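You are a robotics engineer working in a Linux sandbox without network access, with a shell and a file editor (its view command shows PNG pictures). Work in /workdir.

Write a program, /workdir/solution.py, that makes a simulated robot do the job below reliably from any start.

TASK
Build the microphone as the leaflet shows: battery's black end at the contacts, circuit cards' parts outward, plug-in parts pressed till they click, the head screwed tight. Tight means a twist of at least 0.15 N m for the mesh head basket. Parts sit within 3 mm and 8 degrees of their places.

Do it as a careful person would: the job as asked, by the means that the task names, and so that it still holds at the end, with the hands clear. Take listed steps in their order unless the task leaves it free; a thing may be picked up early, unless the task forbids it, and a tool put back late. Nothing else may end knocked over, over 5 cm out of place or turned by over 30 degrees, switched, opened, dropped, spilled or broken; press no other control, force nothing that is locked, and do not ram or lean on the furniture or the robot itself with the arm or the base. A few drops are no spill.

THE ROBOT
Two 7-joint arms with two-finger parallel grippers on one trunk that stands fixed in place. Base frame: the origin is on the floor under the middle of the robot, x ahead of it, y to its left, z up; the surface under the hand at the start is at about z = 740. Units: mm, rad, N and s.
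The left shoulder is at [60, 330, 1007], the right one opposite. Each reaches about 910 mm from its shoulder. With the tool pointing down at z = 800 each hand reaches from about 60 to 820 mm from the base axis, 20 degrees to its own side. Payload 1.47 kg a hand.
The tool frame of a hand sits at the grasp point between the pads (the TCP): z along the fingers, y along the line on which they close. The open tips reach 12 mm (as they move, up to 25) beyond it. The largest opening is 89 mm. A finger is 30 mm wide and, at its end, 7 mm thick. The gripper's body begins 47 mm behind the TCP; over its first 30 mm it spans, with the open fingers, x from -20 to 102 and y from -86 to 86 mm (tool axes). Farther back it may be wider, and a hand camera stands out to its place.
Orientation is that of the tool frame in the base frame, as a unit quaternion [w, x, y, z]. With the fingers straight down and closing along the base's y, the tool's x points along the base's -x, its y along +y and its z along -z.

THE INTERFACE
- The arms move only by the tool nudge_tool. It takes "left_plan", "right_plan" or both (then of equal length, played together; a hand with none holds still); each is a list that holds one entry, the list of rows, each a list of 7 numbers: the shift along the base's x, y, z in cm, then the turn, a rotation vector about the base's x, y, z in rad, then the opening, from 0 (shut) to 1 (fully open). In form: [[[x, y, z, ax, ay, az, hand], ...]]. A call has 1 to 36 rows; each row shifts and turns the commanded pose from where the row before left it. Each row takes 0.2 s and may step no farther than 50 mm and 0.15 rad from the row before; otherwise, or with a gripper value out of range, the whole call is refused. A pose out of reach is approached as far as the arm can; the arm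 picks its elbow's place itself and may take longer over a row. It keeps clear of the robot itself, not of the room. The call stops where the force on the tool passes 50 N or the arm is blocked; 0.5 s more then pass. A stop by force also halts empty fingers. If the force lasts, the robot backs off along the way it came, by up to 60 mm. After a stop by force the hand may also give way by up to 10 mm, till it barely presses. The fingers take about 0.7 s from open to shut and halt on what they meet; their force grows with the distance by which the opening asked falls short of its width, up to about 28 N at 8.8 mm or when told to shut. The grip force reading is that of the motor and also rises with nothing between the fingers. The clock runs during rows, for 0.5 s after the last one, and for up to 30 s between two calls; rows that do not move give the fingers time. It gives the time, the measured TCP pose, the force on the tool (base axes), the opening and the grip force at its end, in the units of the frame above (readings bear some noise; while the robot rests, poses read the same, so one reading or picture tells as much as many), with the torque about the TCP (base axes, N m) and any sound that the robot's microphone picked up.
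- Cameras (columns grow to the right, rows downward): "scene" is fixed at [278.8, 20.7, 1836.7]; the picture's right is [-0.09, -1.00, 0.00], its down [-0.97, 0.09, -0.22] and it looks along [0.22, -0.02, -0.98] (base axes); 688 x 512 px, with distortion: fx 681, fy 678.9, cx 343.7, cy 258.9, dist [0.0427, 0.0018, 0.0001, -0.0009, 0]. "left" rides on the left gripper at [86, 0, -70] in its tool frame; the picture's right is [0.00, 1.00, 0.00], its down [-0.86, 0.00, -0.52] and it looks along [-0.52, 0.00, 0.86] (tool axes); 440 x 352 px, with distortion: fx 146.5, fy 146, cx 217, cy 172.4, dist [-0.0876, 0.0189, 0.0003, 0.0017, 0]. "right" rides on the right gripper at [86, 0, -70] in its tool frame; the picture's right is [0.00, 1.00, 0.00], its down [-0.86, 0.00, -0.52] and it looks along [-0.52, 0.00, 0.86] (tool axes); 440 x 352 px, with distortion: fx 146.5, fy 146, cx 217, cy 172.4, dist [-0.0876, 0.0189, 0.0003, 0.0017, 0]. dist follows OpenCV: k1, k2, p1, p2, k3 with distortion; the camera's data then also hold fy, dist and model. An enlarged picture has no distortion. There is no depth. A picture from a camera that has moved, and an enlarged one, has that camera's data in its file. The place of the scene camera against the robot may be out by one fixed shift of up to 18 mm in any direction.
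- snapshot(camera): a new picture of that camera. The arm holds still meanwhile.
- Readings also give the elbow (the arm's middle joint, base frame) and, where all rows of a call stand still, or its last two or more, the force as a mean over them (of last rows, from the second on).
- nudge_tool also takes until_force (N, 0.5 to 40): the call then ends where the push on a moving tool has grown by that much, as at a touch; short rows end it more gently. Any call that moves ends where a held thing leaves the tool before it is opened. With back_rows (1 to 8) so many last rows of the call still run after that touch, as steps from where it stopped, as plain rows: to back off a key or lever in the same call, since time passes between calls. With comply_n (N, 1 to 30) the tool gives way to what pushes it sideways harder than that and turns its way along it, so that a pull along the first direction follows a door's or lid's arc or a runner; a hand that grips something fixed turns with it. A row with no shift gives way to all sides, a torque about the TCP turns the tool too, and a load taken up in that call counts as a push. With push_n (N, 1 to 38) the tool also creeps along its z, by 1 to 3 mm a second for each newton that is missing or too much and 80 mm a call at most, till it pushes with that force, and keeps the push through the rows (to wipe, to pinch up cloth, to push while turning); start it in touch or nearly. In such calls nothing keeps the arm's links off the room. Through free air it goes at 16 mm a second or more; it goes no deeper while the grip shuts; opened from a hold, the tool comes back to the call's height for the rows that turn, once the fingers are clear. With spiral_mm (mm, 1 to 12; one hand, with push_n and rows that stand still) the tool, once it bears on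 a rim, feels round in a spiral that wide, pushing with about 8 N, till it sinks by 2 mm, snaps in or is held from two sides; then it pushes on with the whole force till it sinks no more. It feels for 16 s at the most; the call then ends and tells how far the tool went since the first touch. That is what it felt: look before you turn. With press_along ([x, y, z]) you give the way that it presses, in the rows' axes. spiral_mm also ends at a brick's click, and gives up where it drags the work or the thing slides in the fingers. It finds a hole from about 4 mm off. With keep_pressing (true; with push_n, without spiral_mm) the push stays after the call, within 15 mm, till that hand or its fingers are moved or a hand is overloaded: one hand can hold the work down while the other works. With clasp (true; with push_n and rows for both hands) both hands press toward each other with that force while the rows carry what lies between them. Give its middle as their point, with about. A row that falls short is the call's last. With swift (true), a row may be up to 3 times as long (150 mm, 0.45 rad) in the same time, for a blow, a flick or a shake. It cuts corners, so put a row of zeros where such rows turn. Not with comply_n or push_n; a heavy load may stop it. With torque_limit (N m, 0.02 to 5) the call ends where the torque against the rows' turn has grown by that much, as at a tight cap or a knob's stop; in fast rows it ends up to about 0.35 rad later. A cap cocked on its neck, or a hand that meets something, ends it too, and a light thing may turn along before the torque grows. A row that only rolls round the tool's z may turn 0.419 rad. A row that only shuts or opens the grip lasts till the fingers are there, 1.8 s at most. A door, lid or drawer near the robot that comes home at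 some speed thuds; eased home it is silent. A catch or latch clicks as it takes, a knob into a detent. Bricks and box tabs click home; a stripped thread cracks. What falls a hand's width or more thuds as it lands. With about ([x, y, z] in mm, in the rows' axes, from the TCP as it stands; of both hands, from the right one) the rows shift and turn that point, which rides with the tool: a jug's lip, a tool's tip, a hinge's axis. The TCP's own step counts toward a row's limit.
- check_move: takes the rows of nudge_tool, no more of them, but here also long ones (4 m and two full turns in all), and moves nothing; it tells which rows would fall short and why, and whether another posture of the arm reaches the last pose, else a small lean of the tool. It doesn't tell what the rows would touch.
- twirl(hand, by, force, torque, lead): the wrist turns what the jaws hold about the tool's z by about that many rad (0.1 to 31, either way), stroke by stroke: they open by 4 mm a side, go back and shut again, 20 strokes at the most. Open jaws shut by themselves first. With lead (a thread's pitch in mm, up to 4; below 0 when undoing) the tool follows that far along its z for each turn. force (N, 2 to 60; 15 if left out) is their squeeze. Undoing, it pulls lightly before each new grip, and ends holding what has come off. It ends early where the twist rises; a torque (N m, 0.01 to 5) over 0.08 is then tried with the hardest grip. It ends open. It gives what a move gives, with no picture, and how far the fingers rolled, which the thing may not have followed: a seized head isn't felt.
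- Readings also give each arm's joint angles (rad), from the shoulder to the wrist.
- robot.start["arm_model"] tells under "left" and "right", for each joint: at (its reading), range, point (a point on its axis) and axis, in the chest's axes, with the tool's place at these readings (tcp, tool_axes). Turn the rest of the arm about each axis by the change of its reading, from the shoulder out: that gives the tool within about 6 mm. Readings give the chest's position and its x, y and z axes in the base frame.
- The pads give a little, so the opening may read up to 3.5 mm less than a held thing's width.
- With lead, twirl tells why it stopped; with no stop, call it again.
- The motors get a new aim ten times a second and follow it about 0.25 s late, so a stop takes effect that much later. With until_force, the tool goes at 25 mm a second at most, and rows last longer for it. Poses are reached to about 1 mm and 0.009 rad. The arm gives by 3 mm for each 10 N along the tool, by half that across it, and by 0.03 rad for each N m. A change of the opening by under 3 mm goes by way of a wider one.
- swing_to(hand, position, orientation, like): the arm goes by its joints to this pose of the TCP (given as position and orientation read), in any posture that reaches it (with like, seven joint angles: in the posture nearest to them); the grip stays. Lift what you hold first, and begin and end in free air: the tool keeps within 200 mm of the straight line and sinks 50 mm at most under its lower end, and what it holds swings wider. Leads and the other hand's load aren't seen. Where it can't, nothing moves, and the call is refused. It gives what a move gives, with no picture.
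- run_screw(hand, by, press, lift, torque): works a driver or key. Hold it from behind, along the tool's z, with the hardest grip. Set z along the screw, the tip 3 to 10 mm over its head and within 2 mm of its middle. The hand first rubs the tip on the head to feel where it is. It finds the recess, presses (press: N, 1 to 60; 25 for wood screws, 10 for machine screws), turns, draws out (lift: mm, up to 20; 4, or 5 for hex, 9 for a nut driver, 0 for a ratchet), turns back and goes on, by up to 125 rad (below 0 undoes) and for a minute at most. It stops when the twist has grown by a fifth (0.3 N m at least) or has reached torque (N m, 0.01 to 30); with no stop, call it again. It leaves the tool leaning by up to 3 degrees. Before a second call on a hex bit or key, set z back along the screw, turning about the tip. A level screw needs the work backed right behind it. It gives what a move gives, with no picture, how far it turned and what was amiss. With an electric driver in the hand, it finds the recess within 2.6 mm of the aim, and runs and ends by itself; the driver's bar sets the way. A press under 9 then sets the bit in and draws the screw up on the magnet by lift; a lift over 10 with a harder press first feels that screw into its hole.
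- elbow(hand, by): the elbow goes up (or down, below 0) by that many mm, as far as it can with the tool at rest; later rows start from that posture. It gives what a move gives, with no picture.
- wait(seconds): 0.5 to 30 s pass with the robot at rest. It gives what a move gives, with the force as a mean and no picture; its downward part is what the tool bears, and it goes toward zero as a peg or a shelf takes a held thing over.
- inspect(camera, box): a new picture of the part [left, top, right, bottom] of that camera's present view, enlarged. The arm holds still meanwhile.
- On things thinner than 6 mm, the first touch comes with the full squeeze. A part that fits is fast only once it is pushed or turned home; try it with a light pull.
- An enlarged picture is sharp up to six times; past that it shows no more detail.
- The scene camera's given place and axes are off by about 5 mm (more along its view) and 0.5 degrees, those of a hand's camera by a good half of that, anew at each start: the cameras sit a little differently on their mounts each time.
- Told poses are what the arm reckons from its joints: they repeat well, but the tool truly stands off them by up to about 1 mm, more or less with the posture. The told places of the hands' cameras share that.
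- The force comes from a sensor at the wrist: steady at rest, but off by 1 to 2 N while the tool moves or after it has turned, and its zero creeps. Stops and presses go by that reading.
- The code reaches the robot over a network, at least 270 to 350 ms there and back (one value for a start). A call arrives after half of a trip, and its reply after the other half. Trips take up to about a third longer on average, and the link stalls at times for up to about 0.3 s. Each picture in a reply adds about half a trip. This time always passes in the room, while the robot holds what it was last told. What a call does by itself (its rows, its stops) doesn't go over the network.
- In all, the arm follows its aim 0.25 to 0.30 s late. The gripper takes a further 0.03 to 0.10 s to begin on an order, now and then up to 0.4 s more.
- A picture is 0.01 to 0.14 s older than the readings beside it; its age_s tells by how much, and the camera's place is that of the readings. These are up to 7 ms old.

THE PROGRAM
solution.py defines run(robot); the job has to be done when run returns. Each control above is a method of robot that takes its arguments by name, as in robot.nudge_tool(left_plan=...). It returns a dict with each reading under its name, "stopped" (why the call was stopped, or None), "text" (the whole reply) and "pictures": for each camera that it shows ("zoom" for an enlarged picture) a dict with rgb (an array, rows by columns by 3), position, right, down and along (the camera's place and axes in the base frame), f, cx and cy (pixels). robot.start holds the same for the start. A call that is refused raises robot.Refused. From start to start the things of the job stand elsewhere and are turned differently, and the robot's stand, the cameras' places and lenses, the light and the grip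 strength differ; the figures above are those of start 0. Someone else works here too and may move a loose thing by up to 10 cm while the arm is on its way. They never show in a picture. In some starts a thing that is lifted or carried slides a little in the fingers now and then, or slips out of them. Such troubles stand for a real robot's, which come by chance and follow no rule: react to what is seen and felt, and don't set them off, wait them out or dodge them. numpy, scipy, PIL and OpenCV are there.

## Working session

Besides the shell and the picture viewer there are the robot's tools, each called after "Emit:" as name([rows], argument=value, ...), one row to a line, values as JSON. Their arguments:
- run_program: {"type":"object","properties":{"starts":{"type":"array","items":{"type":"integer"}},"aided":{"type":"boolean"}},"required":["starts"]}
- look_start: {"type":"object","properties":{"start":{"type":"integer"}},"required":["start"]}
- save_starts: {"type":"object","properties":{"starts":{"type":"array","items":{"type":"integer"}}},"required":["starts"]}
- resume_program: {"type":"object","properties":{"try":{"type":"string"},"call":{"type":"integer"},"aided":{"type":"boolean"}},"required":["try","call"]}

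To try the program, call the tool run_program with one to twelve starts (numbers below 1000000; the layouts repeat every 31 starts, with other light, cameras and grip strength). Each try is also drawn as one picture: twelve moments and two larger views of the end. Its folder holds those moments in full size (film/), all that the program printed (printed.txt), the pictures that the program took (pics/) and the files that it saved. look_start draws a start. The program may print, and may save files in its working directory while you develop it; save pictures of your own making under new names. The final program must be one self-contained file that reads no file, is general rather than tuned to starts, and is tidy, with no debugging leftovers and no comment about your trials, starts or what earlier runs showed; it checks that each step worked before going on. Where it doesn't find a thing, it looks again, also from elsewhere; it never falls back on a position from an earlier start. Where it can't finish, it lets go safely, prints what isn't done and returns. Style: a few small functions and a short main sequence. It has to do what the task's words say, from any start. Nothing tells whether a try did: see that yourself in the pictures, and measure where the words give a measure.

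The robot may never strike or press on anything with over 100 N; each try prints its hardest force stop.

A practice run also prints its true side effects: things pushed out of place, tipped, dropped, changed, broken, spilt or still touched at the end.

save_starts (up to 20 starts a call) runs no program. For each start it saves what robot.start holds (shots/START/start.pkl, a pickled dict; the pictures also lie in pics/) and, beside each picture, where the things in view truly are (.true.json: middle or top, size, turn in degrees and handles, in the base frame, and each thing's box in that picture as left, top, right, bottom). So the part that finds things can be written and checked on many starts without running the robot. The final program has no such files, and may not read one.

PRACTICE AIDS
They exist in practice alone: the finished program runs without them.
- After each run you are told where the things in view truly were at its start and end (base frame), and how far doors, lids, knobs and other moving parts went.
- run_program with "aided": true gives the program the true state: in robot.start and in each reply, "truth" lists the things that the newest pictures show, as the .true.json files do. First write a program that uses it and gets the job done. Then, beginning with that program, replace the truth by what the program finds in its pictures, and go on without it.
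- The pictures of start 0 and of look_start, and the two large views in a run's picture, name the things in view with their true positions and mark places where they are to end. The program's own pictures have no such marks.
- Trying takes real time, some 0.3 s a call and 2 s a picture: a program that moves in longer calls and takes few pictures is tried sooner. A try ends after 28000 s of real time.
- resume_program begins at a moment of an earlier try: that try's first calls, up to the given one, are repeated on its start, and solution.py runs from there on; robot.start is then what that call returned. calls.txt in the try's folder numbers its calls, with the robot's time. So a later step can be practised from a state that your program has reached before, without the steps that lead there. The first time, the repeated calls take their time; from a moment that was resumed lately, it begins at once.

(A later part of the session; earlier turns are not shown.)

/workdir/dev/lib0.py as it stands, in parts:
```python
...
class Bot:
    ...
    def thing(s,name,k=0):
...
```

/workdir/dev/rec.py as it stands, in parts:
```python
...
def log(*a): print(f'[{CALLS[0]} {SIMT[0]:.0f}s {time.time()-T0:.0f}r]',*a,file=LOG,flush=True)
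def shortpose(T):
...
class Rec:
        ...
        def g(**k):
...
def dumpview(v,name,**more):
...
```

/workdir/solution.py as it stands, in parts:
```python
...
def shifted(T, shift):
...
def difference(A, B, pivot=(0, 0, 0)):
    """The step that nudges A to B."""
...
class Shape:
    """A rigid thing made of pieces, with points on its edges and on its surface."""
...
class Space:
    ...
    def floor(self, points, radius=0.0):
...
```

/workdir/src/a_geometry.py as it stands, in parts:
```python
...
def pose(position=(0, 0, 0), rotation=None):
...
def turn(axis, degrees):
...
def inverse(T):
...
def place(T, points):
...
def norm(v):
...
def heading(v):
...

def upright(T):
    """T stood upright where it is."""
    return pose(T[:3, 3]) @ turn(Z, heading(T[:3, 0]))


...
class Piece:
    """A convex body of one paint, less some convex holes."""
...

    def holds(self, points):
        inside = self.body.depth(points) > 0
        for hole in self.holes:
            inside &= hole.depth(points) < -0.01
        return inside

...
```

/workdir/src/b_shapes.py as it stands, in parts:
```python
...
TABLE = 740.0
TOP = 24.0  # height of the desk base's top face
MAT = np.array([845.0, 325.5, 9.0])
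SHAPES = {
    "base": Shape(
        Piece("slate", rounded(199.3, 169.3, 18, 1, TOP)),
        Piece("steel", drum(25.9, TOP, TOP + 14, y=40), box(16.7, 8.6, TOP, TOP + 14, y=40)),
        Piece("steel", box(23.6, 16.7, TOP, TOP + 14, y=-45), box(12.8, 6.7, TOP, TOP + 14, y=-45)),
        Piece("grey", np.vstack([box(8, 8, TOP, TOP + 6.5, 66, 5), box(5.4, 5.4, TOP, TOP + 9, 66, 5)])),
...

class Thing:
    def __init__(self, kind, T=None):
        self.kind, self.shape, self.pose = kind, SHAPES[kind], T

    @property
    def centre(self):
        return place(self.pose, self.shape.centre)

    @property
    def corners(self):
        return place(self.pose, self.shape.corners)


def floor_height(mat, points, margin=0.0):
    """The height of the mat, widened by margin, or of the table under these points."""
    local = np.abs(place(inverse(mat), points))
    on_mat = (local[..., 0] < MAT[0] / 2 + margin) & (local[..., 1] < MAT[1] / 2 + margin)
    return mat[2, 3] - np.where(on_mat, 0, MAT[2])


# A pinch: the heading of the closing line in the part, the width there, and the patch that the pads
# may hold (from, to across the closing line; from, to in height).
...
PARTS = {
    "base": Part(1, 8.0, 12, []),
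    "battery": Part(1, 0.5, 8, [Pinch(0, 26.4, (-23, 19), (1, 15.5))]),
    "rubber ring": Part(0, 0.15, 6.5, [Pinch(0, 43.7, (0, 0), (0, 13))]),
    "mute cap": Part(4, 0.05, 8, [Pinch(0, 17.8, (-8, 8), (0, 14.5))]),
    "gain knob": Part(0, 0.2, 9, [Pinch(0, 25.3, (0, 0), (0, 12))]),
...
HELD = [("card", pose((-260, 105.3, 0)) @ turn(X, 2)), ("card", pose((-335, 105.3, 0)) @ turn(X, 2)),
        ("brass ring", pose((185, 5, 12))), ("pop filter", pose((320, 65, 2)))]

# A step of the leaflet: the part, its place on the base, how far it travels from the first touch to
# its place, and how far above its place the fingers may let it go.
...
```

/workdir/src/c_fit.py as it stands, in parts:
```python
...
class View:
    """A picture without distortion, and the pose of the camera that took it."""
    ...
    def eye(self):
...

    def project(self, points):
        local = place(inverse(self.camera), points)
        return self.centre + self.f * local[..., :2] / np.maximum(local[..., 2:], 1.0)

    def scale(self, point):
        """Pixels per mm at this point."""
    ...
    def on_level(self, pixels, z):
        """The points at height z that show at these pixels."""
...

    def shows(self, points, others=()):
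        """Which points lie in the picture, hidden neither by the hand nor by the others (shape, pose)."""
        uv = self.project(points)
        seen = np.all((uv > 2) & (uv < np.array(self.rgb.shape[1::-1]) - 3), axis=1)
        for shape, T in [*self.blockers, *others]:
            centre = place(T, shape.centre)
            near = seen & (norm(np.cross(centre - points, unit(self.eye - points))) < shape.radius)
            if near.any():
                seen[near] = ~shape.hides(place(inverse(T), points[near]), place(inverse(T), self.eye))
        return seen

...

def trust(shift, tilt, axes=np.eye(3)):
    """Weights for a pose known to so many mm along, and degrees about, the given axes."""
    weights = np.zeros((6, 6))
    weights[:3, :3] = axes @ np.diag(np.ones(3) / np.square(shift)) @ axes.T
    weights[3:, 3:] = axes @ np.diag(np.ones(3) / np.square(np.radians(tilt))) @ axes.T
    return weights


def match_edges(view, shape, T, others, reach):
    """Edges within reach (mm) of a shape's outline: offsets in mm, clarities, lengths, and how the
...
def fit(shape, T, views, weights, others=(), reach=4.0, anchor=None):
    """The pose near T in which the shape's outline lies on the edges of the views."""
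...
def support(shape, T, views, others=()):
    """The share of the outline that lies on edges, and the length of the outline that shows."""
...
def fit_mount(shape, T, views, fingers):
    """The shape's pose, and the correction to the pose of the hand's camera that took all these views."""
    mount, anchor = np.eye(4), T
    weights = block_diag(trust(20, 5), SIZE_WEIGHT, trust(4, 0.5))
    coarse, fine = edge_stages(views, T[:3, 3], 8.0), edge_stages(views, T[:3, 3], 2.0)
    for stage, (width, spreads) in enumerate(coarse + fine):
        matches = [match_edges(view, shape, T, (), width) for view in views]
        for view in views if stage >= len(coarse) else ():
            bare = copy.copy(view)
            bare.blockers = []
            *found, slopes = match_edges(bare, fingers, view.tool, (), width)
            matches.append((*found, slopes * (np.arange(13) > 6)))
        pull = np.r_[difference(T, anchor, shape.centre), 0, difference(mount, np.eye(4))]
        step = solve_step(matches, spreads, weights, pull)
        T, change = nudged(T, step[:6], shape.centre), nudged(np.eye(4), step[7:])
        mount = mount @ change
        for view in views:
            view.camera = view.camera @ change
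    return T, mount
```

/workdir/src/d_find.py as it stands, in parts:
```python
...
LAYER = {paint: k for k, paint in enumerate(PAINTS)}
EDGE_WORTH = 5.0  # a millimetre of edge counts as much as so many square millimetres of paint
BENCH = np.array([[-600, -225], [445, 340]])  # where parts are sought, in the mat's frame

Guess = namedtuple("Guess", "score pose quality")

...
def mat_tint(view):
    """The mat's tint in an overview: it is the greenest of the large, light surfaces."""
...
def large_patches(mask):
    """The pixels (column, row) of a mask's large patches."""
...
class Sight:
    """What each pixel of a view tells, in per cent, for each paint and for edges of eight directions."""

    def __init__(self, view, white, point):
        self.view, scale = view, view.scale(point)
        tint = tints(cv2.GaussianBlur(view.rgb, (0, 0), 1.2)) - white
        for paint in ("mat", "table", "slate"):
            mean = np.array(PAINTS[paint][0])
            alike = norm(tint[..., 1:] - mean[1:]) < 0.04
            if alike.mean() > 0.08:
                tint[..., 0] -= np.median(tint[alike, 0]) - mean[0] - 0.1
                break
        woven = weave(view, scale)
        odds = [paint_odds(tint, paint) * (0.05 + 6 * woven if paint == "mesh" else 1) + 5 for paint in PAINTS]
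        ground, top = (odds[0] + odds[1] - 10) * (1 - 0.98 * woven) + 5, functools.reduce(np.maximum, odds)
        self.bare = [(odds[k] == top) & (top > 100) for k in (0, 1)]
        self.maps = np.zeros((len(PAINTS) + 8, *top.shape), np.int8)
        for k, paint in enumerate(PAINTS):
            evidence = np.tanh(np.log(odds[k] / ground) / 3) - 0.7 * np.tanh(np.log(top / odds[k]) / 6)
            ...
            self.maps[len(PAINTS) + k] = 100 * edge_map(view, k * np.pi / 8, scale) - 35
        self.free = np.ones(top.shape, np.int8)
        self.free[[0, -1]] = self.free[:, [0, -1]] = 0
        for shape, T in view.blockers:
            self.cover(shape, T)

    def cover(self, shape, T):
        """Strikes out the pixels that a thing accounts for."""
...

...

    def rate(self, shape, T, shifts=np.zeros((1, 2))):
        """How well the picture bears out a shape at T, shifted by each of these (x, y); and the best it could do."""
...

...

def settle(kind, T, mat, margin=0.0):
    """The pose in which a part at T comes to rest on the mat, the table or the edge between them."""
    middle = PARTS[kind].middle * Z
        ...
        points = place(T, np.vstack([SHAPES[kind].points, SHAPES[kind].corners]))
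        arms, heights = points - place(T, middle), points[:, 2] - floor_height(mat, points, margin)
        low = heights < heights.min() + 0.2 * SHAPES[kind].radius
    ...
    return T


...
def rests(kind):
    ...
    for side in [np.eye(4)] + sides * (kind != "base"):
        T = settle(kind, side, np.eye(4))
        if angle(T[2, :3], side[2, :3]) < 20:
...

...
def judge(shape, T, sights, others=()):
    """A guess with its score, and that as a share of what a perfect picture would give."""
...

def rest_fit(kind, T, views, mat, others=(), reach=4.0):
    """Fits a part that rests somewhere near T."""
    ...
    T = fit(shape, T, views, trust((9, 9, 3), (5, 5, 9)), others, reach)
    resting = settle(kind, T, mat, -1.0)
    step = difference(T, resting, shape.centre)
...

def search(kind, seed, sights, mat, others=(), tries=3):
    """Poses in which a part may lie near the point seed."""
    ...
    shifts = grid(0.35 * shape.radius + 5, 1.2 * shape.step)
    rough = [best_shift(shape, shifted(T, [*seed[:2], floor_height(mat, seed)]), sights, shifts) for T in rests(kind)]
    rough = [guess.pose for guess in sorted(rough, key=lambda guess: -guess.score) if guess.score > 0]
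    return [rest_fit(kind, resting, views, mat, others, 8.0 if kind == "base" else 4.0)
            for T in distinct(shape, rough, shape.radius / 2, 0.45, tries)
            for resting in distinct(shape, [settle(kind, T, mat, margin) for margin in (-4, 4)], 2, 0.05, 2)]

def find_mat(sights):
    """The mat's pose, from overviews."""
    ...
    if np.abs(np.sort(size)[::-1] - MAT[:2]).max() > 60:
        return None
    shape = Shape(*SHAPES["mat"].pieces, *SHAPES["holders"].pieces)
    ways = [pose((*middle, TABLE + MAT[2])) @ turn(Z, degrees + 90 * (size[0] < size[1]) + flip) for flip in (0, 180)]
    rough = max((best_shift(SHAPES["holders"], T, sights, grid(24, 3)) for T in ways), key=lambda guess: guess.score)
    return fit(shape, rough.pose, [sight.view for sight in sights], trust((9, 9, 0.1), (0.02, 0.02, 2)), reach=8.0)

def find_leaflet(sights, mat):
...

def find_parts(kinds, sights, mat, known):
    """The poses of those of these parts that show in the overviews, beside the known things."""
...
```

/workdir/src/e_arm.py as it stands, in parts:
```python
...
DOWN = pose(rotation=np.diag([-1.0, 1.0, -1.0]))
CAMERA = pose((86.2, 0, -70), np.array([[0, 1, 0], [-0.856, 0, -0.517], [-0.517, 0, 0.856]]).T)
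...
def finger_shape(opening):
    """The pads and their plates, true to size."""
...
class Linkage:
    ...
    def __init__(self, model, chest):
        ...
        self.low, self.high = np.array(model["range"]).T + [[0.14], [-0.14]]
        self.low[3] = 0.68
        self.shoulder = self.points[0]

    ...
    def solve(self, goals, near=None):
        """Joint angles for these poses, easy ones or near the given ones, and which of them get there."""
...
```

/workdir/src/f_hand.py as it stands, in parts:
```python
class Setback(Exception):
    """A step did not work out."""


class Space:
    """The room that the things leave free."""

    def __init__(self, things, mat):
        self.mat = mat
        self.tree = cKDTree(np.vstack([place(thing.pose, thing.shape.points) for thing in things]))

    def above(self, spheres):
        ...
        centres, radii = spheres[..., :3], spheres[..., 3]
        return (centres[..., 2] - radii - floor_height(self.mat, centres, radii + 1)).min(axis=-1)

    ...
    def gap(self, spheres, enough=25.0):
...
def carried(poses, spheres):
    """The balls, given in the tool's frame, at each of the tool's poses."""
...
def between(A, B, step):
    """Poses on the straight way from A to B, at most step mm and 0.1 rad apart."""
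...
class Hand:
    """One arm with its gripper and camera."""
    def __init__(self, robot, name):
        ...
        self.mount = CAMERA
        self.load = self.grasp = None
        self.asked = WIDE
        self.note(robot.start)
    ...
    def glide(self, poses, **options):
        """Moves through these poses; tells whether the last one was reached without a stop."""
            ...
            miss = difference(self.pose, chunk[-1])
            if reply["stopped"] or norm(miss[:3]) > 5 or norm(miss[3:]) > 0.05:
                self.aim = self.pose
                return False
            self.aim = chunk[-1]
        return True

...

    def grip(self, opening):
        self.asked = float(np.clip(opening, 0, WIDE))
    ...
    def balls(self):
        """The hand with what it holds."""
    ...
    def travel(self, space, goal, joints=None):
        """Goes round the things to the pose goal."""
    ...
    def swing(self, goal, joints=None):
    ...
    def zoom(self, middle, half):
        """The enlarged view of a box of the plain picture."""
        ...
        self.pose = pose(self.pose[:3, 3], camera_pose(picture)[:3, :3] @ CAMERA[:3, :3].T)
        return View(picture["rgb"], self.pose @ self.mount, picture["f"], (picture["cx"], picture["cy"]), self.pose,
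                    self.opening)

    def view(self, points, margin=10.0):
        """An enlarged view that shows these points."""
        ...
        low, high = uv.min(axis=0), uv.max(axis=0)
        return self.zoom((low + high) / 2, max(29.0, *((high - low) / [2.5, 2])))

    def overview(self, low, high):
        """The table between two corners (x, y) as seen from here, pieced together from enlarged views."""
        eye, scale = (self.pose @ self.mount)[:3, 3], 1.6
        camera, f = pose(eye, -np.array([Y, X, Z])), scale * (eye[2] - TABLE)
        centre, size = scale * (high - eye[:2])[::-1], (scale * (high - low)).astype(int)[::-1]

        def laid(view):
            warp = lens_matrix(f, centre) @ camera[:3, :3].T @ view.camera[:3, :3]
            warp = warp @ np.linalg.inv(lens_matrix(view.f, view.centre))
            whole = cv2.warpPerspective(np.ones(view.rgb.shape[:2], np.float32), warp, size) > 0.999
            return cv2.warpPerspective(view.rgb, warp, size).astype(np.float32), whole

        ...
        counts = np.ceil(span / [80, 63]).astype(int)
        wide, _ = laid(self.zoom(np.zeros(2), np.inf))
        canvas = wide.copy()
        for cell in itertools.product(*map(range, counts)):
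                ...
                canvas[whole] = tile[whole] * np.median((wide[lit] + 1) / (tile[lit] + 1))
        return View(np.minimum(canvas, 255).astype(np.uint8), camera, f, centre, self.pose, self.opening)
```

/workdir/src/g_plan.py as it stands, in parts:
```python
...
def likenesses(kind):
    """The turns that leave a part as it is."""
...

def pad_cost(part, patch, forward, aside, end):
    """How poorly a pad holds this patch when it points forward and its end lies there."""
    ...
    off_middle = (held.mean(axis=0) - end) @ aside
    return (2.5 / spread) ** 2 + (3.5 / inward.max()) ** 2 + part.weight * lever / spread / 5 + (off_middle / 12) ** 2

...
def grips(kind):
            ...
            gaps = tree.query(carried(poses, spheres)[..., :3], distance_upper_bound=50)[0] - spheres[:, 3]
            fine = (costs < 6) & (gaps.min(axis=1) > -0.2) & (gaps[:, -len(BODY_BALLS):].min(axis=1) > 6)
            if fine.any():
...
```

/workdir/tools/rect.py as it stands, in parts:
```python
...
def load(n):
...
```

```bash
cd /workdir && python3 -c "
import cv2,numpy as np
a=cv2.imread('view/d72.png');b=cv2.imread('view/d46.png')
cv2.imwrite('view/a.png',np.vstack([a[100:,300:],b[100:,300:]]))"
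```

```text
Traceback (most recent call last):
  File "<string>", line 4, in <module>
    cv2.imwrite('view/a.png',np.vstack([a[100:,300:],b[100:,300:]]))
                             ~~~~~~~~~^^^^^^^^^^^^^^^^^^^^^^^^^^^^^
ValueError: all the input array dimensions except for the concatenation axis must match exactly, but along dimension 1, the array at index 0 has size 1697 and the array at index 1 has size 1646
```

View /workdir/view/a.png

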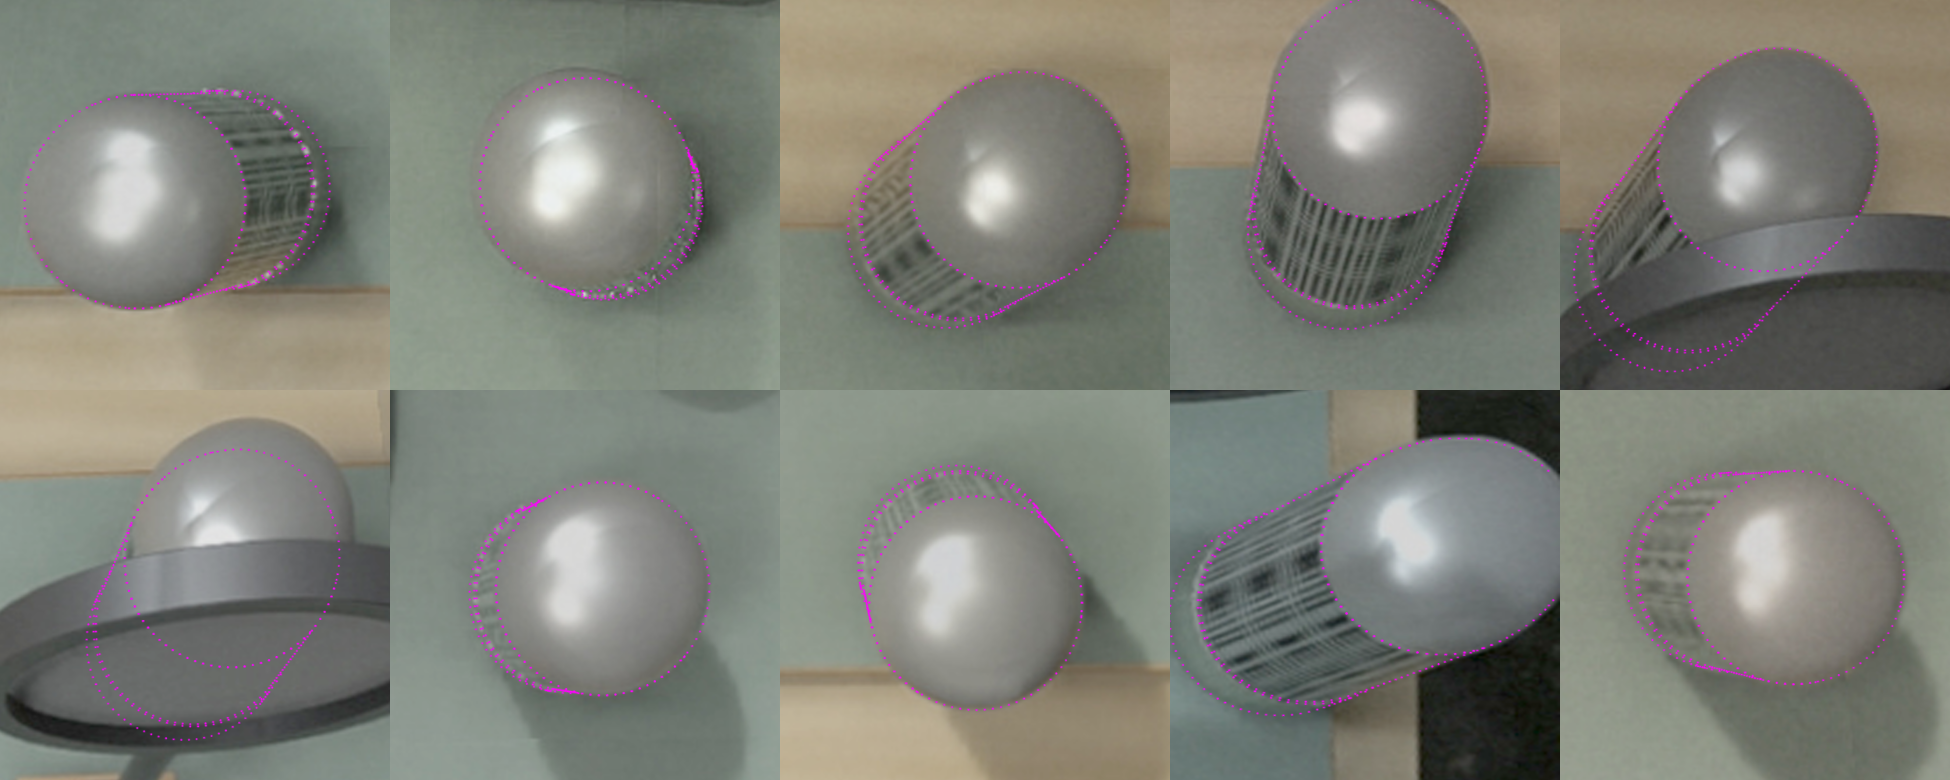

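```bash
cd /workdir && python3 -c "
import cv2,numpy as np
a=cv2.imread('view/d72.png');b=cv2.imread('view/d46.png')
cv2.imwrite('view/a.png',np.vstack([a[150:700,300:1900],b[150:700,300:1900]]))"
```

```text
(no output)
```

View /workdir/view/a.png

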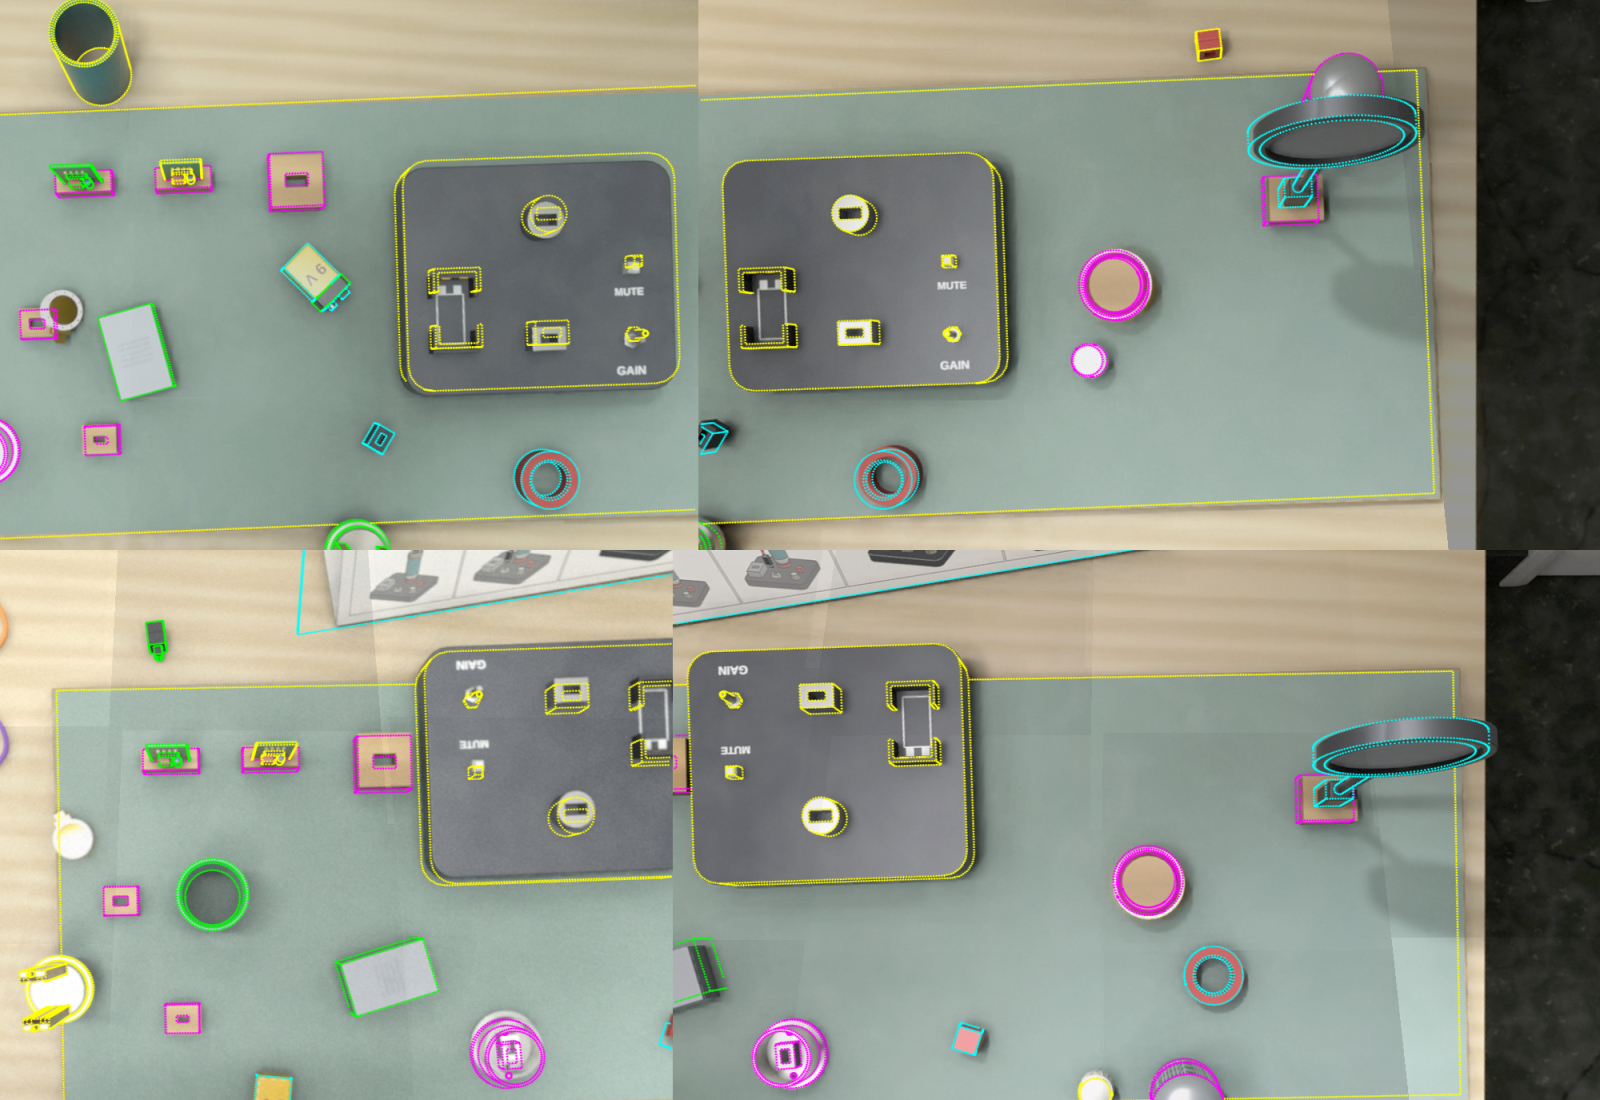

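```bash
cd /workdir && cp -r src /tmp/src_bak1 && python3 - <<'E'
import re
# ---- geometry: moved pieces
s=open('src/a_geometry.py').read()
s=s.replace('''    def holds(self, points):''','''    def moved(self, T):
        return Piece(self.paint, place(T, self.corners), *[place(T, hole.hull.points) for hole in self.holes])

    def holds(self, points):''')
s=s.replace('''def upright(T):
    """T stood upright where it is."""
    return pose(T[:3, 3]) @ turn(Z, heading(T[:3, 0]))
''','''def backed(T, distance):
    return T @ pose(-distance * Z)
''')
open('src/a_geometry.py','w').write(s)
# ---- shapes
s=open('src/b_shapes.py').read()
a=s.index('def floor_height'); b=s.index('# A pinch: the heading')
s=s[:a]+'''class Floor:
    """What things rest on: the table, the mat and the desk base."""

    def __init__(self, mat, base=None):
        self.mat, self.base = mat, base

    def height(self, points, margin=0.0):
        """The height under these points, with mat and base widened by margin."""
        slabs = [(self.mat, MAT)] + ([] if self.base is None else [(self.base @ pose(TOP * Z), SHAPES["base"].size)])
        z = self.mat[2, 3] - MAT[2]
        for T, size in slabs:
            x, y, above = np.moveaxis(place(inverse(T), points), -1, 0)
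            z = np.where((np.abs(x) < size[0] / 2 + margin) & (np.abs(y) < size[1] / 2 + margin), points[..., 2] - above, z)
        return z


'''+s[b:]
a=s.index('# A step of the leaflet')
s=s[:a]+'''# A step of the leaflet: the part, its place on the base, how far above that it first touches, how
# far above it the fingers may let go, and whether it clicks.
Step = namedtuple("Step", "kind seat entry drop clicks")

STEPS = [
    Step("battery", pose((-66, -25.3, TOP)), 12, 6, False),
    Step("rubber ring", pose((0, 40, TOP)), 14, 0, False),
    Step("mute cap", pose((66, 5, TOP + 2)), 7, 0, True),
    Step("gain knob", pose((66, -48, TOP + 3)), 12, 0, True),
    Step("battery cover", pose((-66, -25, TOP)), 16.5, 0, False),
    Step("frame", pose((0, 40, 26)), 12, 0, True),
    Step("card", pose((0, 35.8, 64.3)), 66, 22, False),
    Step("card", pose((0, 44.2, 64.3)) @ turn(Z, 180), 66, 22, False),
    Step("tube", pose((0, 40, 58.2)), 76, 0, False),
    Step("deck", pose((0, 40, 130)), 8, 0, False),
    Step("saddle", pose((0, 40, 135)), 8, 0, True),
    Step("capsule", pose((0, 40, 153)), 7, 0, True),
    Step("brass ring", pose((0, 40, 134)), 15, 2, False),
    Step("basket", pose((0, 40, 142)), 7, 0, False),
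    Step("pop filter", pose((0, -45, 26)), 12, 0, True),
]

'''
open('src/b_shapes.py','w').write(s)
# ---- finder
s=open('src/d_find.py').read()
s=s.replace('''    def __init__(self, view, white, point):
        self.view, scale = view, view.scale(point)
''','''    def __init__(self, view, white, point, base=None):
        self.view, scale = view, view.scale(point)
''')
s=s.replace('''        self.bare = [''','''        if base is not None:
            ground = np.where(view.mask(place(base, SHAPES["base"].pieces[0].corners)), odds[LAYER["slate"]], ground)
        self.bare = [''')
s=s.replace('''        self.free = np.ones(top.shape, np.int8)
        self.free[[0, -1]] = self.free[:, [0, -1]] = 0
        for shape, T in view.blockers:
            self.cover(shape, T)
''','''        self.free = np.ones(top.shape, bool)
        self.free[[0, -1]] = self.free[:, [0, -1]] = False
        for shape, T in view.blockers:
            self.cover(shape.pieces, T)
''')
a=s.index('    def cover('); b=s.index('    def rate(')
s=s[:a]+'''    def cover(self, pieces, T):
        """Strikes out the pixels that these pieces account for."""
        for piece in pieces:
            self.free &= ~self.view.mask(place(T, piece.corners), 1.0)

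    def keep_to_table(self):
        pixels = large_patches(self.bare[0] | self.bare[1])
        if len(pixels):
            self.free &= self.view.mask(self.view.on_level(cv2.convexHull(pixels.astype(np.int32))[:, 0], TABLE))

'''+s[b:]
s=s.replace("def settle(kind, T, mat, margin=0.0):","def settle(kind, T, floor, margin=0.0):").replace("floor_height(mat, points, margin)","floor.height(points, margin)")
s=s.replace('comes to rest on the mat, the table or the edge between them','comes to rest')
s=s.replace("T = settle(kind, side, np.eye(4))","T = settle(kind, side, Floor(np.eye(4)))")
s=s.replace("def rest_fit(kind, T, views, mat,","def rest_fit(kind, T, views, floor,").replace("settle(kind, T, mat, -1.0)","settle(kind, T, floor, -1.0)")
s=s.replace("def search(kind, seed, sights, mat,","def search(kind, seed, sights, floor,").replace("floor_height(mat, seed)","floor.height(seed)")
s=s.replace("rest_fit(kind, resting, views, mat,","rest_fit(kind, resting, views, floor,").replace("settle(kind, T, mat, margin)","settle(kind, T, floor, margin)")
a=s.index('def find_parts(')
s=s[:a]+'''def find_parts(parts, sights, floor):
    """Gives each part the pose in which it shows in the overviews, or none; the clearest goes first."""
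    tried = {(part, sight): ([], []) for part in parts for sight in sights}
    for (part, sight), (_, poses) in tried.items():
        if part.pose is not None:
            poses.append(fit(part.shape, part.pose, [sight.view], trust((2, 2, 0.5), 1), reach=2.0))

    def best_guess(part, anew):
        guesses = [Guess(0, None, 0)]
        for sight in sights:
            seeds, poses = tried[part, sight]
            for seed in sight.seeds(part.shape, floor.mat, 3) if anew else ():
                if all(norm(seed - old) > 8 for old in seeds):
                    seeds.append(seed)
                    poses += search(part.kind, seed, [sight], floor)
            guesses += [judge(part.shape, T, [sight]) for T in poses]
        best = max(guesses, key=lambda guess: guess.score * guess.quality)
        return best if anew or best.quality > CLEAR.get(part.kind, 0.5) else best_guess(part, True)

    hopes = {part: best_guess(part, False) for part in parts}
    while hopes:
        part = max(hopes, key=lambda part: hopes[part].score * hopes[part].quality)
        hope, guess = hopes.pop(part), best_guess(part, False)
        if guess.score < 0.8 * hope.score:
            hopes[part] = guess
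            continue
        part.pose, part.quality = guess.pose if guess.quality > 0.08 else None, guess.quality
        for sight in sights if part.pose is not None else ():
            sight.cover(part.shape.pieces, part.pose)
'''
s=s.replace('''Guess = namedtuple''','''CLEAR = {"basket": 0.3, "card": 0.25, "brass ring": 0.2, "pop filter": 0.3}  # qualities that leave no doubt

Guess = namedtuple''').replace("in the mat's frame\n\nCLEAR","in the mat's frame\nCLEAR")
open('src/d_find.py','w').write(s)
s=open('src/c_fit.py').read()
s=s.replace('''    def shows(self''','''    def mask(self, corners, margin=0.0):
        """The pixels that a convex body with these corners covers, widened by margin mm."""
        canvas = np.zeros(self.rgb.shape[:2], np.uint8)
        corners = corners[(corners - self.eye) @ self.camera[:3, 2] > 5]
        if len(corners):
            outline = cv2.convexHull(self.project(corners).round().astype(np.int32))
            cv2.fillConvexPoly(canvas, outline, 1)
            cv2.polylines(canvas, [outline], True, 1, int(2 * margin * min(self.scale(corners.mean(axis=0)), 10)) + 1)
        return canvas > 0

    def shows(self''')
open('src/c_fit.py','w').write(s)
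# ---- hand
s=open('src/f_hand.py').read()
s=s.replace('''    def __init__(self, things, mat):
        self.mat = mat
        self.tree = cKDTree(np.vstack([place(thing.pose, thing.shape.points) for thing in things]))
''','''    def __init__(self, things, mat):
        self.floor = Floor(mat)
        self.tree = cKDTree(np.vstack([place(thing.pose, thing.shape.points) for thing in things]))
''')
s=s.replace("floor_height(self.mat, centres, radii + 1)","self.floor.height(centres, radii + 1)")
open('src/f_hand.py','w').write(s)
s=open('src/b_shapes.py').read()
s=s.replace('''        self.kind, self.shape, self.pose = kind, SHAPES[kind], T
''','''        self.kind, self.shape, self.pose, self.quality = kind, SHAPES[kind], T, 0.0
''')
open('src/b_shapes.py','w').write(s)
E
grep -n "joint 7\|swing\|Setback" runs/009_start*/log.txt | cut -c1-220 | head; python3 - <<'E'
import pickle
d=pickle.load(open('/workdir/shots/4/start.pkl','rb'));print(d['arm_model']['left']['range'],d['arm_model']['right']['range']); print([k for k in d])
import cv2,glob
print(cv2.imread(sorted(glob.glob('/workdir/runs/009_start4/*.jpg'))[0]).shape)
E
```

```text
runs/009_start35/log.txt:22:[52 126s 163r]     nudge_tool {} {'left hand out of reach, approached as far as the arm can': 'row 11 (row 11: joint 7 at its end (1 is at the shoulder); short by 15.0 mm and 0.105 rad)'}
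runs/009_start35/log.txt:39:[83 203s 264r]     nudge_tool {} {'right hand out of reach, approached as far as the arm can': 'row 8 (row 8: joint 7 at its end (1 is at the shoulder); short by 14.0 mm and 0.07 rad)'}
runs/009_start4/log.txt:155:[281 497s 493r]     swing_to {'hand': 'left'} {'stops so far': '1, the hardest at 50 N'}
runs/009_start4/log.txt:189:[310 540s 556r]     swing_to {'hand': 'left'} {'stops so far': '7, the hardest at 56 N'}
[[-3.05433, 3.05433], [-2.02458, 2.05949], [-3.05433, 3.05433], [-0.05236, 3.15905], [-3.05433, 3.05433], [-1.65806, 3.10669], [-3.05433, 3.05433]] [[-3.05433, 3.05433], [-2.02458, 2.05949], [-3.05433, 3.05433], [-0.05236, 3.15905], [-3.05433, 3.05433], [-1.65806, 3.10669], [-3.05433, 3.05433]]
['stopped', 'text', 't', 'left_position', 'left_orientation', 'left_wrist_force', 'left_wrist_torque', 'left_opening', 'left_finger_force', 'left_joint angles', 'left_elbow', 'right_position', 'right_orientation', 'right_wrist_force', 'right_wrist_torque', 'right_opening', 'right_finger_force', 'right_joint angles', 'right_elbow', 'chest position', 'chest axes', 'pictures', 'arm_model']
(351, 440, 3)
```

```bash
cd /workdir && cat > build.sh <<'E'
#!/bin/bash
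# build.sh FILE... : sources, the recorder and the given development files make solution.py; without files, the final program
cd /workdir
if [ $# -gt 0 ]; then cat src/*.py dev/rec.py "$@" > solution.py; else cat src/*.py | grep -v '#DEV' > solution.py; fi
python3 -m py_compile solution.py
E
python3 - <<'E'
s=open('src/e_arm.py').read()
s=s.replace("        self.low[3] = 0.68\n","        self.low[3], self.low[6], self.high[6] = 0.68, self.low[6] + 0.22, self.high[6] - 0.22\n")
open('src/e_arm.py','w').write(s)
s=open('src/c_fit.py').read()
s=s.replace('''def trust(shift, tilt, axes=np.eye(3)):
    """Weights for a pose known to so many mm along, and degrees about, the given axes."""
    weights = np.zeros((6, 6))
''','''def trust(shift, tilt, axes=np.eye(3), pivot=(0, 0, 0)):
    """Weights for a pose known to so many mm along, and degrees about, axes through pivot (from the centre)."""
    weights, lever = np.zeros((6, 6)), np.eye(6)
    lever[:3, 3:] = np.cross(np.eye(3), pivot).T
''').replace("@ axes.T\n    return weights","@ axes.T\n    return lever.T @ weights @ lever")
s=s.replace('''    def project(self''','''    def unblocked(self, count):
        """The same view with only so many of its blockers: the hand is the first, its load the second."""
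        view = copy.copy(self)
        view.blockers = self.blockers[:count]
        return view

    def project(self''')
s=s.replace('''            bare = copy.copy(view)
            bare.blockers = []
            *found, slopes = match_edges(bare, fingers''','''            *found, slopes = match_edges(view.unblocked(0), fingers''')
open('src/c_fit.py','w').write(s)
s=open('src/f_hand.py').read()
s=s.replace('''        self.load = self.grasp = None
''','''        self.load = self.grasp = self.white = None
''')
s=s.replace('''            if reply["stopped"] or norm(miss[:3]) > 5 or norm(miss[3:]) > 0.05:
                self.aim = self.pose
                return False
            self.aim = chunk[-1]
''','''            self.aim = self.pose if reply["stopped"] or norm(miss[:3]) > 2 or norm(miss[3:]) > 0.02 else chunk[-1]
            if reply["stopped"] or norm(miss[:3]) > 8 or norm(miss[3:]) > 0.06:
                return False
''')
s=s.replace('''    def grip(self, opening):''','''    def arrive(self, goal, point, way):
        """Comes to goal from 8 mm back along way, so that this point of the tool is off by little across it."""
        offset = np.zeros(3)
        for _ in range(4):
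            if not self.glide(between(self.aim, shifted(goal, offset - 8 * way), 12) + [shifted(goal, offset)]):
                raise Setback("the %s hand did not get to its place: %s" % (self.name, self.reply["stopped"]))
            miss = place(goal, point) - place(self.pose, point)
            miss -= way * (miss @ way)
            log('   arrive miss', miss) #DEV
            if norm(miss) < 0.35:
                break
            offset += miss

    def push(self, force, **options):
        """Presses straight down."""
        self.glide([self.aim] * 8, push_n=float(force), press_along=[0, 0, -1], **options)
        log('   push', force, options, self.reply['text'][:300] if options else '', self.force) #DEV
        self.aim = self.pose

    def grip(self, opening):''')
s=s.replace('''        return View(picture["rgb"], self.pose @ self.mount, picture["f"], (picture["cx"], picture["cy"]), self.pose,
                    self.opening)
''','''        view = View(picture["rgb"], self.pose @ self.mount, picture["f"], (picture["cx"], picture["cy"]), self.pose,
                    self.opening)
        if self.load:
            view.blockers.append((self.load.shape, self.pose @ self.grasp))
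        return view
''')
s=s.replace('''        return self.zoom((low + high) / 2, max(29.0, *((high - low) / [2.5, 2])))
''','''        return self.zoom((low + high) / 2, max(29.0, *((high - low) / [2.5, 2])))

    def two_views(self, space, stand, joints, *point_sets):
        """Views of each set of points, first from beside stand and then from stand itself."""
        options = np.array([stand @ pose(shift) for shift in ASIDE] + [stand])
        postures, ok = self.arm.solve(options, joints)
        free = np.flatnonzero(ok[:-1] & (space.gap(carried(options[:-1], self.balls())) > 14))
        views = []
        for k in (*free[:1], -1):
            self.travel(space, options[k], postures[k])
            views.append([self.view(points) for points in point_sets])
        return list(zip(*views))
''')
s=s.replace('''class Setback(''','''# Shifts in the tool's frame for a second look, the best first.
ASIDE = [(-80, 0, -10), (-75, 0, -45), (-40, 55, -20), (-40, -55, -20), (-60, 0, -80), (0, 60, -30), (0, -60, -30),
         (50, 0, -30), (0, 0, -60)]


class Setback(''')
s=s.replace('''        wide, _ = laid(self.zoom(np.zeros(2), np.inf))
''','''        plain = self.zoom(np.zeros(2), np.inf)
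        wide, _ = laid(plain)
''').replace('''        return View(np.minimum(canvas, 255).astype(np.uint8), camera, f, centre, self.pose, self.opening)''','''        view = View(np.minimum(canvas, 255).astype(np.uint8), camera, f, centre, self.pose, self.opening)
        view.blockers = plain.blockers
        return view''')
open('src/f_hand.py','w').write(s)
s=open('src/g_plan.py').read()
s=s.replace("(3.5 / inward.max()) ** 2","(5.5 / inward.max()) ** 2").replace("costs < 6","costs < 8")
s=s.replace('''def pad_cost(''','''def nearest_likeness(kind, T, reference):
    """The pose that looks like T and is turned least from reference."""
    options = T @ likenesses(kind)
    T = options[np.einsum("nij,ij->n", options[:, :3, :3], reference[:3, :3]).argmax()]
    return T if PARTS[kind].turns else T @ turn(Z, heading(T[:3, :3].T @ reference[:3, 0]))


def pad_cost(''')
open('src/g_plan.py','w').write(s)
E
cat > src/h_bench.py <<'E'


# ---------------------------------------------------------------- keeping track of the bench

STATIONS = [(460, 240), (540, 420), (380, 170), (580, 220)]  # where the hands look from, each on its side


def station_pose(hand, number):
    x, y = STATIONS[number % len(STATIONS)]
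    return pose((x, y * hand.side, 1200)) @ turn(Y, -15) @ turn(Z, 180) @ DOWN


def overview(hand):
    ys = sorted([-140 * hand.side, 690 * hand.side])
    view = hand.overview(np.array([260, ys[0]]), np.array([970, ys[1]]))
    dumpview(view, 'over_%s_%d' % (hand.name, CALLS[0])) #DEV
    return view


class Bench:
    """The hands, and what is known of the things on the table."""

    def __init__(self, robot):
        self.hands = [Hand(robot, name) for name in ("left", "right")]
        self.base, self.holders, self.leaflet = Thing("base"), Thing("holders"), Thing("leaflet")
        self.loose = [Thing(step.kind) for step in STEPS]
        self.parked, self.surveys = set(), 0

    @property
    def mat(self):
        return self.holders.pose

    @property
    def floor(self):
        return Floor(self.mat, self.base.pose)

    def things(self, *without):
        """All that stands on the table in a known place."""
        without = [*without, *[hand.load for hand in self.hands]]
        return [thing for thing in (self.base, self.holders, self.leaflet, *self.loose)
                if thing.pose is not None and thing not in without]

    def space(self, *without):
        return Space(self.things(*without), self.mat)

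    def others(self, *without):
        return [(thing.shape, thing.pose) for thing in self.things(*without)]

    def park(self, hand, space=None):
        if hand not in self.parked:
            hand.travel(space or self.space(), pose((250, 480 * hand.side, 1130)) @ turn(Z, 180 + 40 * hand.side) @ DOWN)
            self.parked.add(hand)

    def use(self, hand, space=None):
        """Takes the other hand out of this one's way."""
        self.park(self.hands[hand is self.hands[0]], space)
        self.parked.discard(hand)
        return hand

    def sights(self, hand_views, point, *without):
        """Sights in which all things but these are struck out."""
        sights = [Sight(view, hand.white, point, self.base.pose) for hand, view in hand_views]
        for sight, thing in itertools.product(sights, self.things(*without)):
            sight.cover(thing.shape.pieces[thing is self.base:], thing.pose)
        return sights

    def find_base(self, hand_views):
        """Finds the desk base anew in overviews."""
        plain = Thing("base")
        sights = [Sight(view, hand.white, self.mat[:3, 3]) for hand, view in hand_views]
        for sight in sights:
            sight.keep_to_table()
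            sight.cover(self.leaflet.shape.pieces, self.leaflet.pose)
        find_parts([plain], sights, Floor(self.mat))
        log('base found', plain.quality, shortpose(plain.pose)) #DEV
        if plain.quality < 0.4:
            raise Setback("the desk base is not to be seen")
        self.base.pose = plain.pose

    def first_look(self):
        """Finds the mat, the leaflet and the desk base from high above."""
        for number in range(len(STATIONS)):
            try:
                for hand in self.hands:
                    hand.swing(station_pose(hand, number))
                hand_views = [(hand, overview(hand)) for hand in self.hands]
                for hand, view in hand_views:
                    hand.white = mat_tint(view)
                sights = [Sight(view, hand.white, view.eye * [1, 1, 0] + TABLE * Z) for hand, view in hand_views]
                self.holders.pose = find_mat(sights)
                self.leaflet.pose = find_leaflet(sights, self.mat)
                return self.find_base(hand_views)
            except Setback as setback:
                print(setback)
        raise Setback("the kit is not to be seen")

    def place_held_parts(self):
        for kind, T in HELD:
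            next(part for part in self.loose if part.kind == kind and part.pose is None).pose = self.mat @ T

    def calibrate(self, hand):
        """Finds how the hand's camera sits, from the fingers and from three views of the desk base or the holders."""
        space = Space(self.things(), shifted(self.mat, 112 * Z))
        self.use(hand, space)
        target, middle = self.base, place(self.base.pose, TOP * Z)
        if norm((middle - hand.arm.shoulder)[:2]) > 700:
            target, middle = self.holders, place(self.mat, (-290 * hand.side * np.sign(-self.mat[1, 0]), 50, 10))
        out, views = heading(middle - hand.arm.shoulder), []
        for yaw, rise in ((90, 58), (180, 75), (270, 58)):
            level = turn(Z, out + yaw * hand.side) @ DOWN
            eye = middle + (np.cos(np.radians(rise)) * level[:3, 0] / np.sin(np.radians(rise)) + Z) * (980 - middle[2])
            tools = [turn(turn(Z, out)[:3, 1], -lean) @ level for lean in (rise // 5, 25, 40)]
            tools = np.array([shifted(T, eye - place(T, CAMERA[:3, 3])) for T in tools])
            postures, ok = hand.arm.solve(tools)
            for k in np.flatnonzero(ok & (space.gap(carried(tools, hand.balls())) > 10))[:1]:
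                hand.travel(space, tools[k], postures[k])
                views.append(hand.view(middle[None], 125))
                dumpview(views[-1], 'calib_%d' % CALLS[0]) #DEV
        if views:
            T, correction = fit_mount(target.shape, target.pose, views, finger_shape(hand.opening))
            hand.mount = hand.mount @ correction
            log('calib', hand.name, target.kind, len(views), shortpose(T), difference(np.eye(4), correction) * [1, 1, 1, 57, 57, 57]) #DEV
            if target is self.base:
                self.base.pose = T
        self.park(hand, space)

    def survey(self):
        """Looks the whole bench over, each time from other places, and finds the loose parts."""
        for hand in sorted(self.hands, key=lambda hand: hand in self.parked):
            hand.travel(Space(self.things(), shifted(self.mat, 112 * Z)), station_pose(hand, self.surveys))
        self.parked.clear()
        self.surveys += 1
        hand_views = [(hand, overview(hand)) for hand in self.hands]
        views, level = [view for _, view in hand_views], trust((5, 5, 0.05), (0.02, 0.02, 1))
        self.holders.pose = fit(MAT_WITH_HOLDERS, self.mat, views, level, self.others(self.holders), 4.0)
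        self.leaflet.pose = fit(self.leaflet.shape, self.leaflet.pose, views, level, reach=4.0)
        if self.surveys == 1:
            self.place_held_parts()
        T = fit(self.base.shape, self.base.pose, views, level, reach=4.0)
        log('survey base', support(self.base.shape, T, views), shortpose(T), 'mat', shortpose(self.mat)) #DEV
        if support(self.base.shape, T, views)[0] > 0.4:
            self.base.pose = T
        else:
            self.find_base(hand_views)
        parts = [part for part in self.loose if all(part is not hand.load for hand in self.hands)]
        sights = self.sights(hand_views, self.mat[:3, 3], *parts)
        for sight in sights:
            sight.keep_to_table()
        find_parts(parts, sights, self.floor)
        log('survey', ' '.join('%s %.2f%s' % (p.kind, p.quality, offtruth(p)) for p in parts)) #DEV

    def examine(self, hand, part, views):
        """Finds a part exactly in close views."""
        near = [thing for thing in self.things(part) if thing in self.loose
                and norm(thing.centre - part.centre) < thing.shape.radius + part.shape.radius + 25]
        for thing in near:
            thing.pose = fit(thing.shape, thing.pose, views, trust(1.5, 2), self.others(thing), 2.0)
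        sights, others = self.sights([(hand, view) for view in views], part.centre, part), self.others(part)
        poses = [fit(part.shape, part.pose, views, trust((3, 3, 0.7), 1.5), others, 4.0)]
        if not any(kind == part.kind and norm(place(self.mat @ T, part.shape.centre) - part.centre) < 4 for kind, T in HELD):
            poses = [rest_fit(part.kind, part.pose, views, self.floor, others)]
            poses += search(part.kind, part.centre, sights, self.floor, others, 5)
        guesses = [judge(part.shape, T, sights, others) for T in poses]
        best = max(guesses, key=lambda guess: guess.score)
        log('examine', part.kind, ['%.0f/%.2f' % (g.score, g.quality) for g in guesses], shortpose(best.pose), difference(part.pose, nearest_likeness(part.kind, best.pose, part.pose), part.shape.centre) * [1, 1, 1, 57, 57, 57]) #DEV
        for v in views: dumpview(v, 'exam_%d_%d' % (CALLS[0], views.index(v)), kind=part.kind, T=best.pose, T0=part.pose, white=hand.white, mat=self.mat, base=self.base.pose, things=[(t.kind, t.pose) for t in self.things(part)]) #DEV
        if best.quality < 0.2:
            part.pose = None
            raise Setback("the %s is not where it was seen" % part.kind)
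        part.pose = nearest_likeness(part.kind, best.pose, part.pose)

    def refit_base(self, wide_views, close_views):
        """Finds the desk base exactly, most of all where the close views show it."""
        shape, others = self.base.shape, self.others(self.base)
        T = fit(shape, self.base.pose, wide_views, trust((4, 4, 0.7), (0.15, 0.15, 2)), others, 4.0)
        share = support(shape, T, wide_views, others)[0]
        log('refit base', share, difference(self.base.pose, T) * [1, 1, 1, 57, 57, 57]) #DEV
        if share < 0.4:
            raise Setback("the desk base is not where it was seen")
        self.base.pose = fit(shape, T, close_views, trust((0.6, 0.6, 0.4), (0.03, 0.03, 0.1)), others, 1.0)
        log('    local', support(shape, self.base.pose, close_views, others), difference(T, self.base.pose)[:3], shortpose(self.base.pose)) #DEV
        for v in close_views: dumpview(v, 'site_%d_%d' % (CALLS[0], close_views.index(v)), T=self.base.pose, blockers=[b[1] for b in v.blockers], built=BUILT[:]) #DEV

    def build_in(self, part, seat):
        BUILT.append((part.kind, seat)) #DEV
        self.loose.remove(part)
        self.base.shape = Shape(*self.base.shape.pieces, *[piece.moved(seat) for piece in part.shape.pieces])
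E
python3 - <<'E'
s=open('/workdir/src/b_shapes.py').read()
s=s.replace('''

class Thing:''','''MAT_WITH_HOLDERS = Shape(*SHAPES["mat"].pieces, *SHAPES["holders"].pieces)


class Setback(Exception):
    """A step did not work out."""


class Thing:''',1)
open('/workdir/src/b_shapes.py','w').write(s)
s=open('/workdir/src/f_hand.py').read()
s=s.replace('''class Setback(Exception):
    """A step did not work out."""


''','')
open('/workdir/src/f_hand.py','w').write(s)
s=open('/workdir/src/d_find.py').read()
s=s.replace('''        return None
    shape = Shape(*SHAPES["mat"].pieces, *SHAPES["holders"].pieces)
''','''        raise Setback("the mat is not to be seen")
''').replace("return fit(shape, rough.pose, [sight.view for sight in sights], trust((9, 9, 0.1), (0.02, 0.02, 2)), reach=8.0)","return fit(MAT_WITH_HOLDERS, rough.pose, [sight.view for sight in sights], trust((9, 9, 0.1), (0.02, 0.02, 2)), reach=8.0)")
open('/workdir/src/d_find.py','w').write(s)
E
```

```text
(no output)
```

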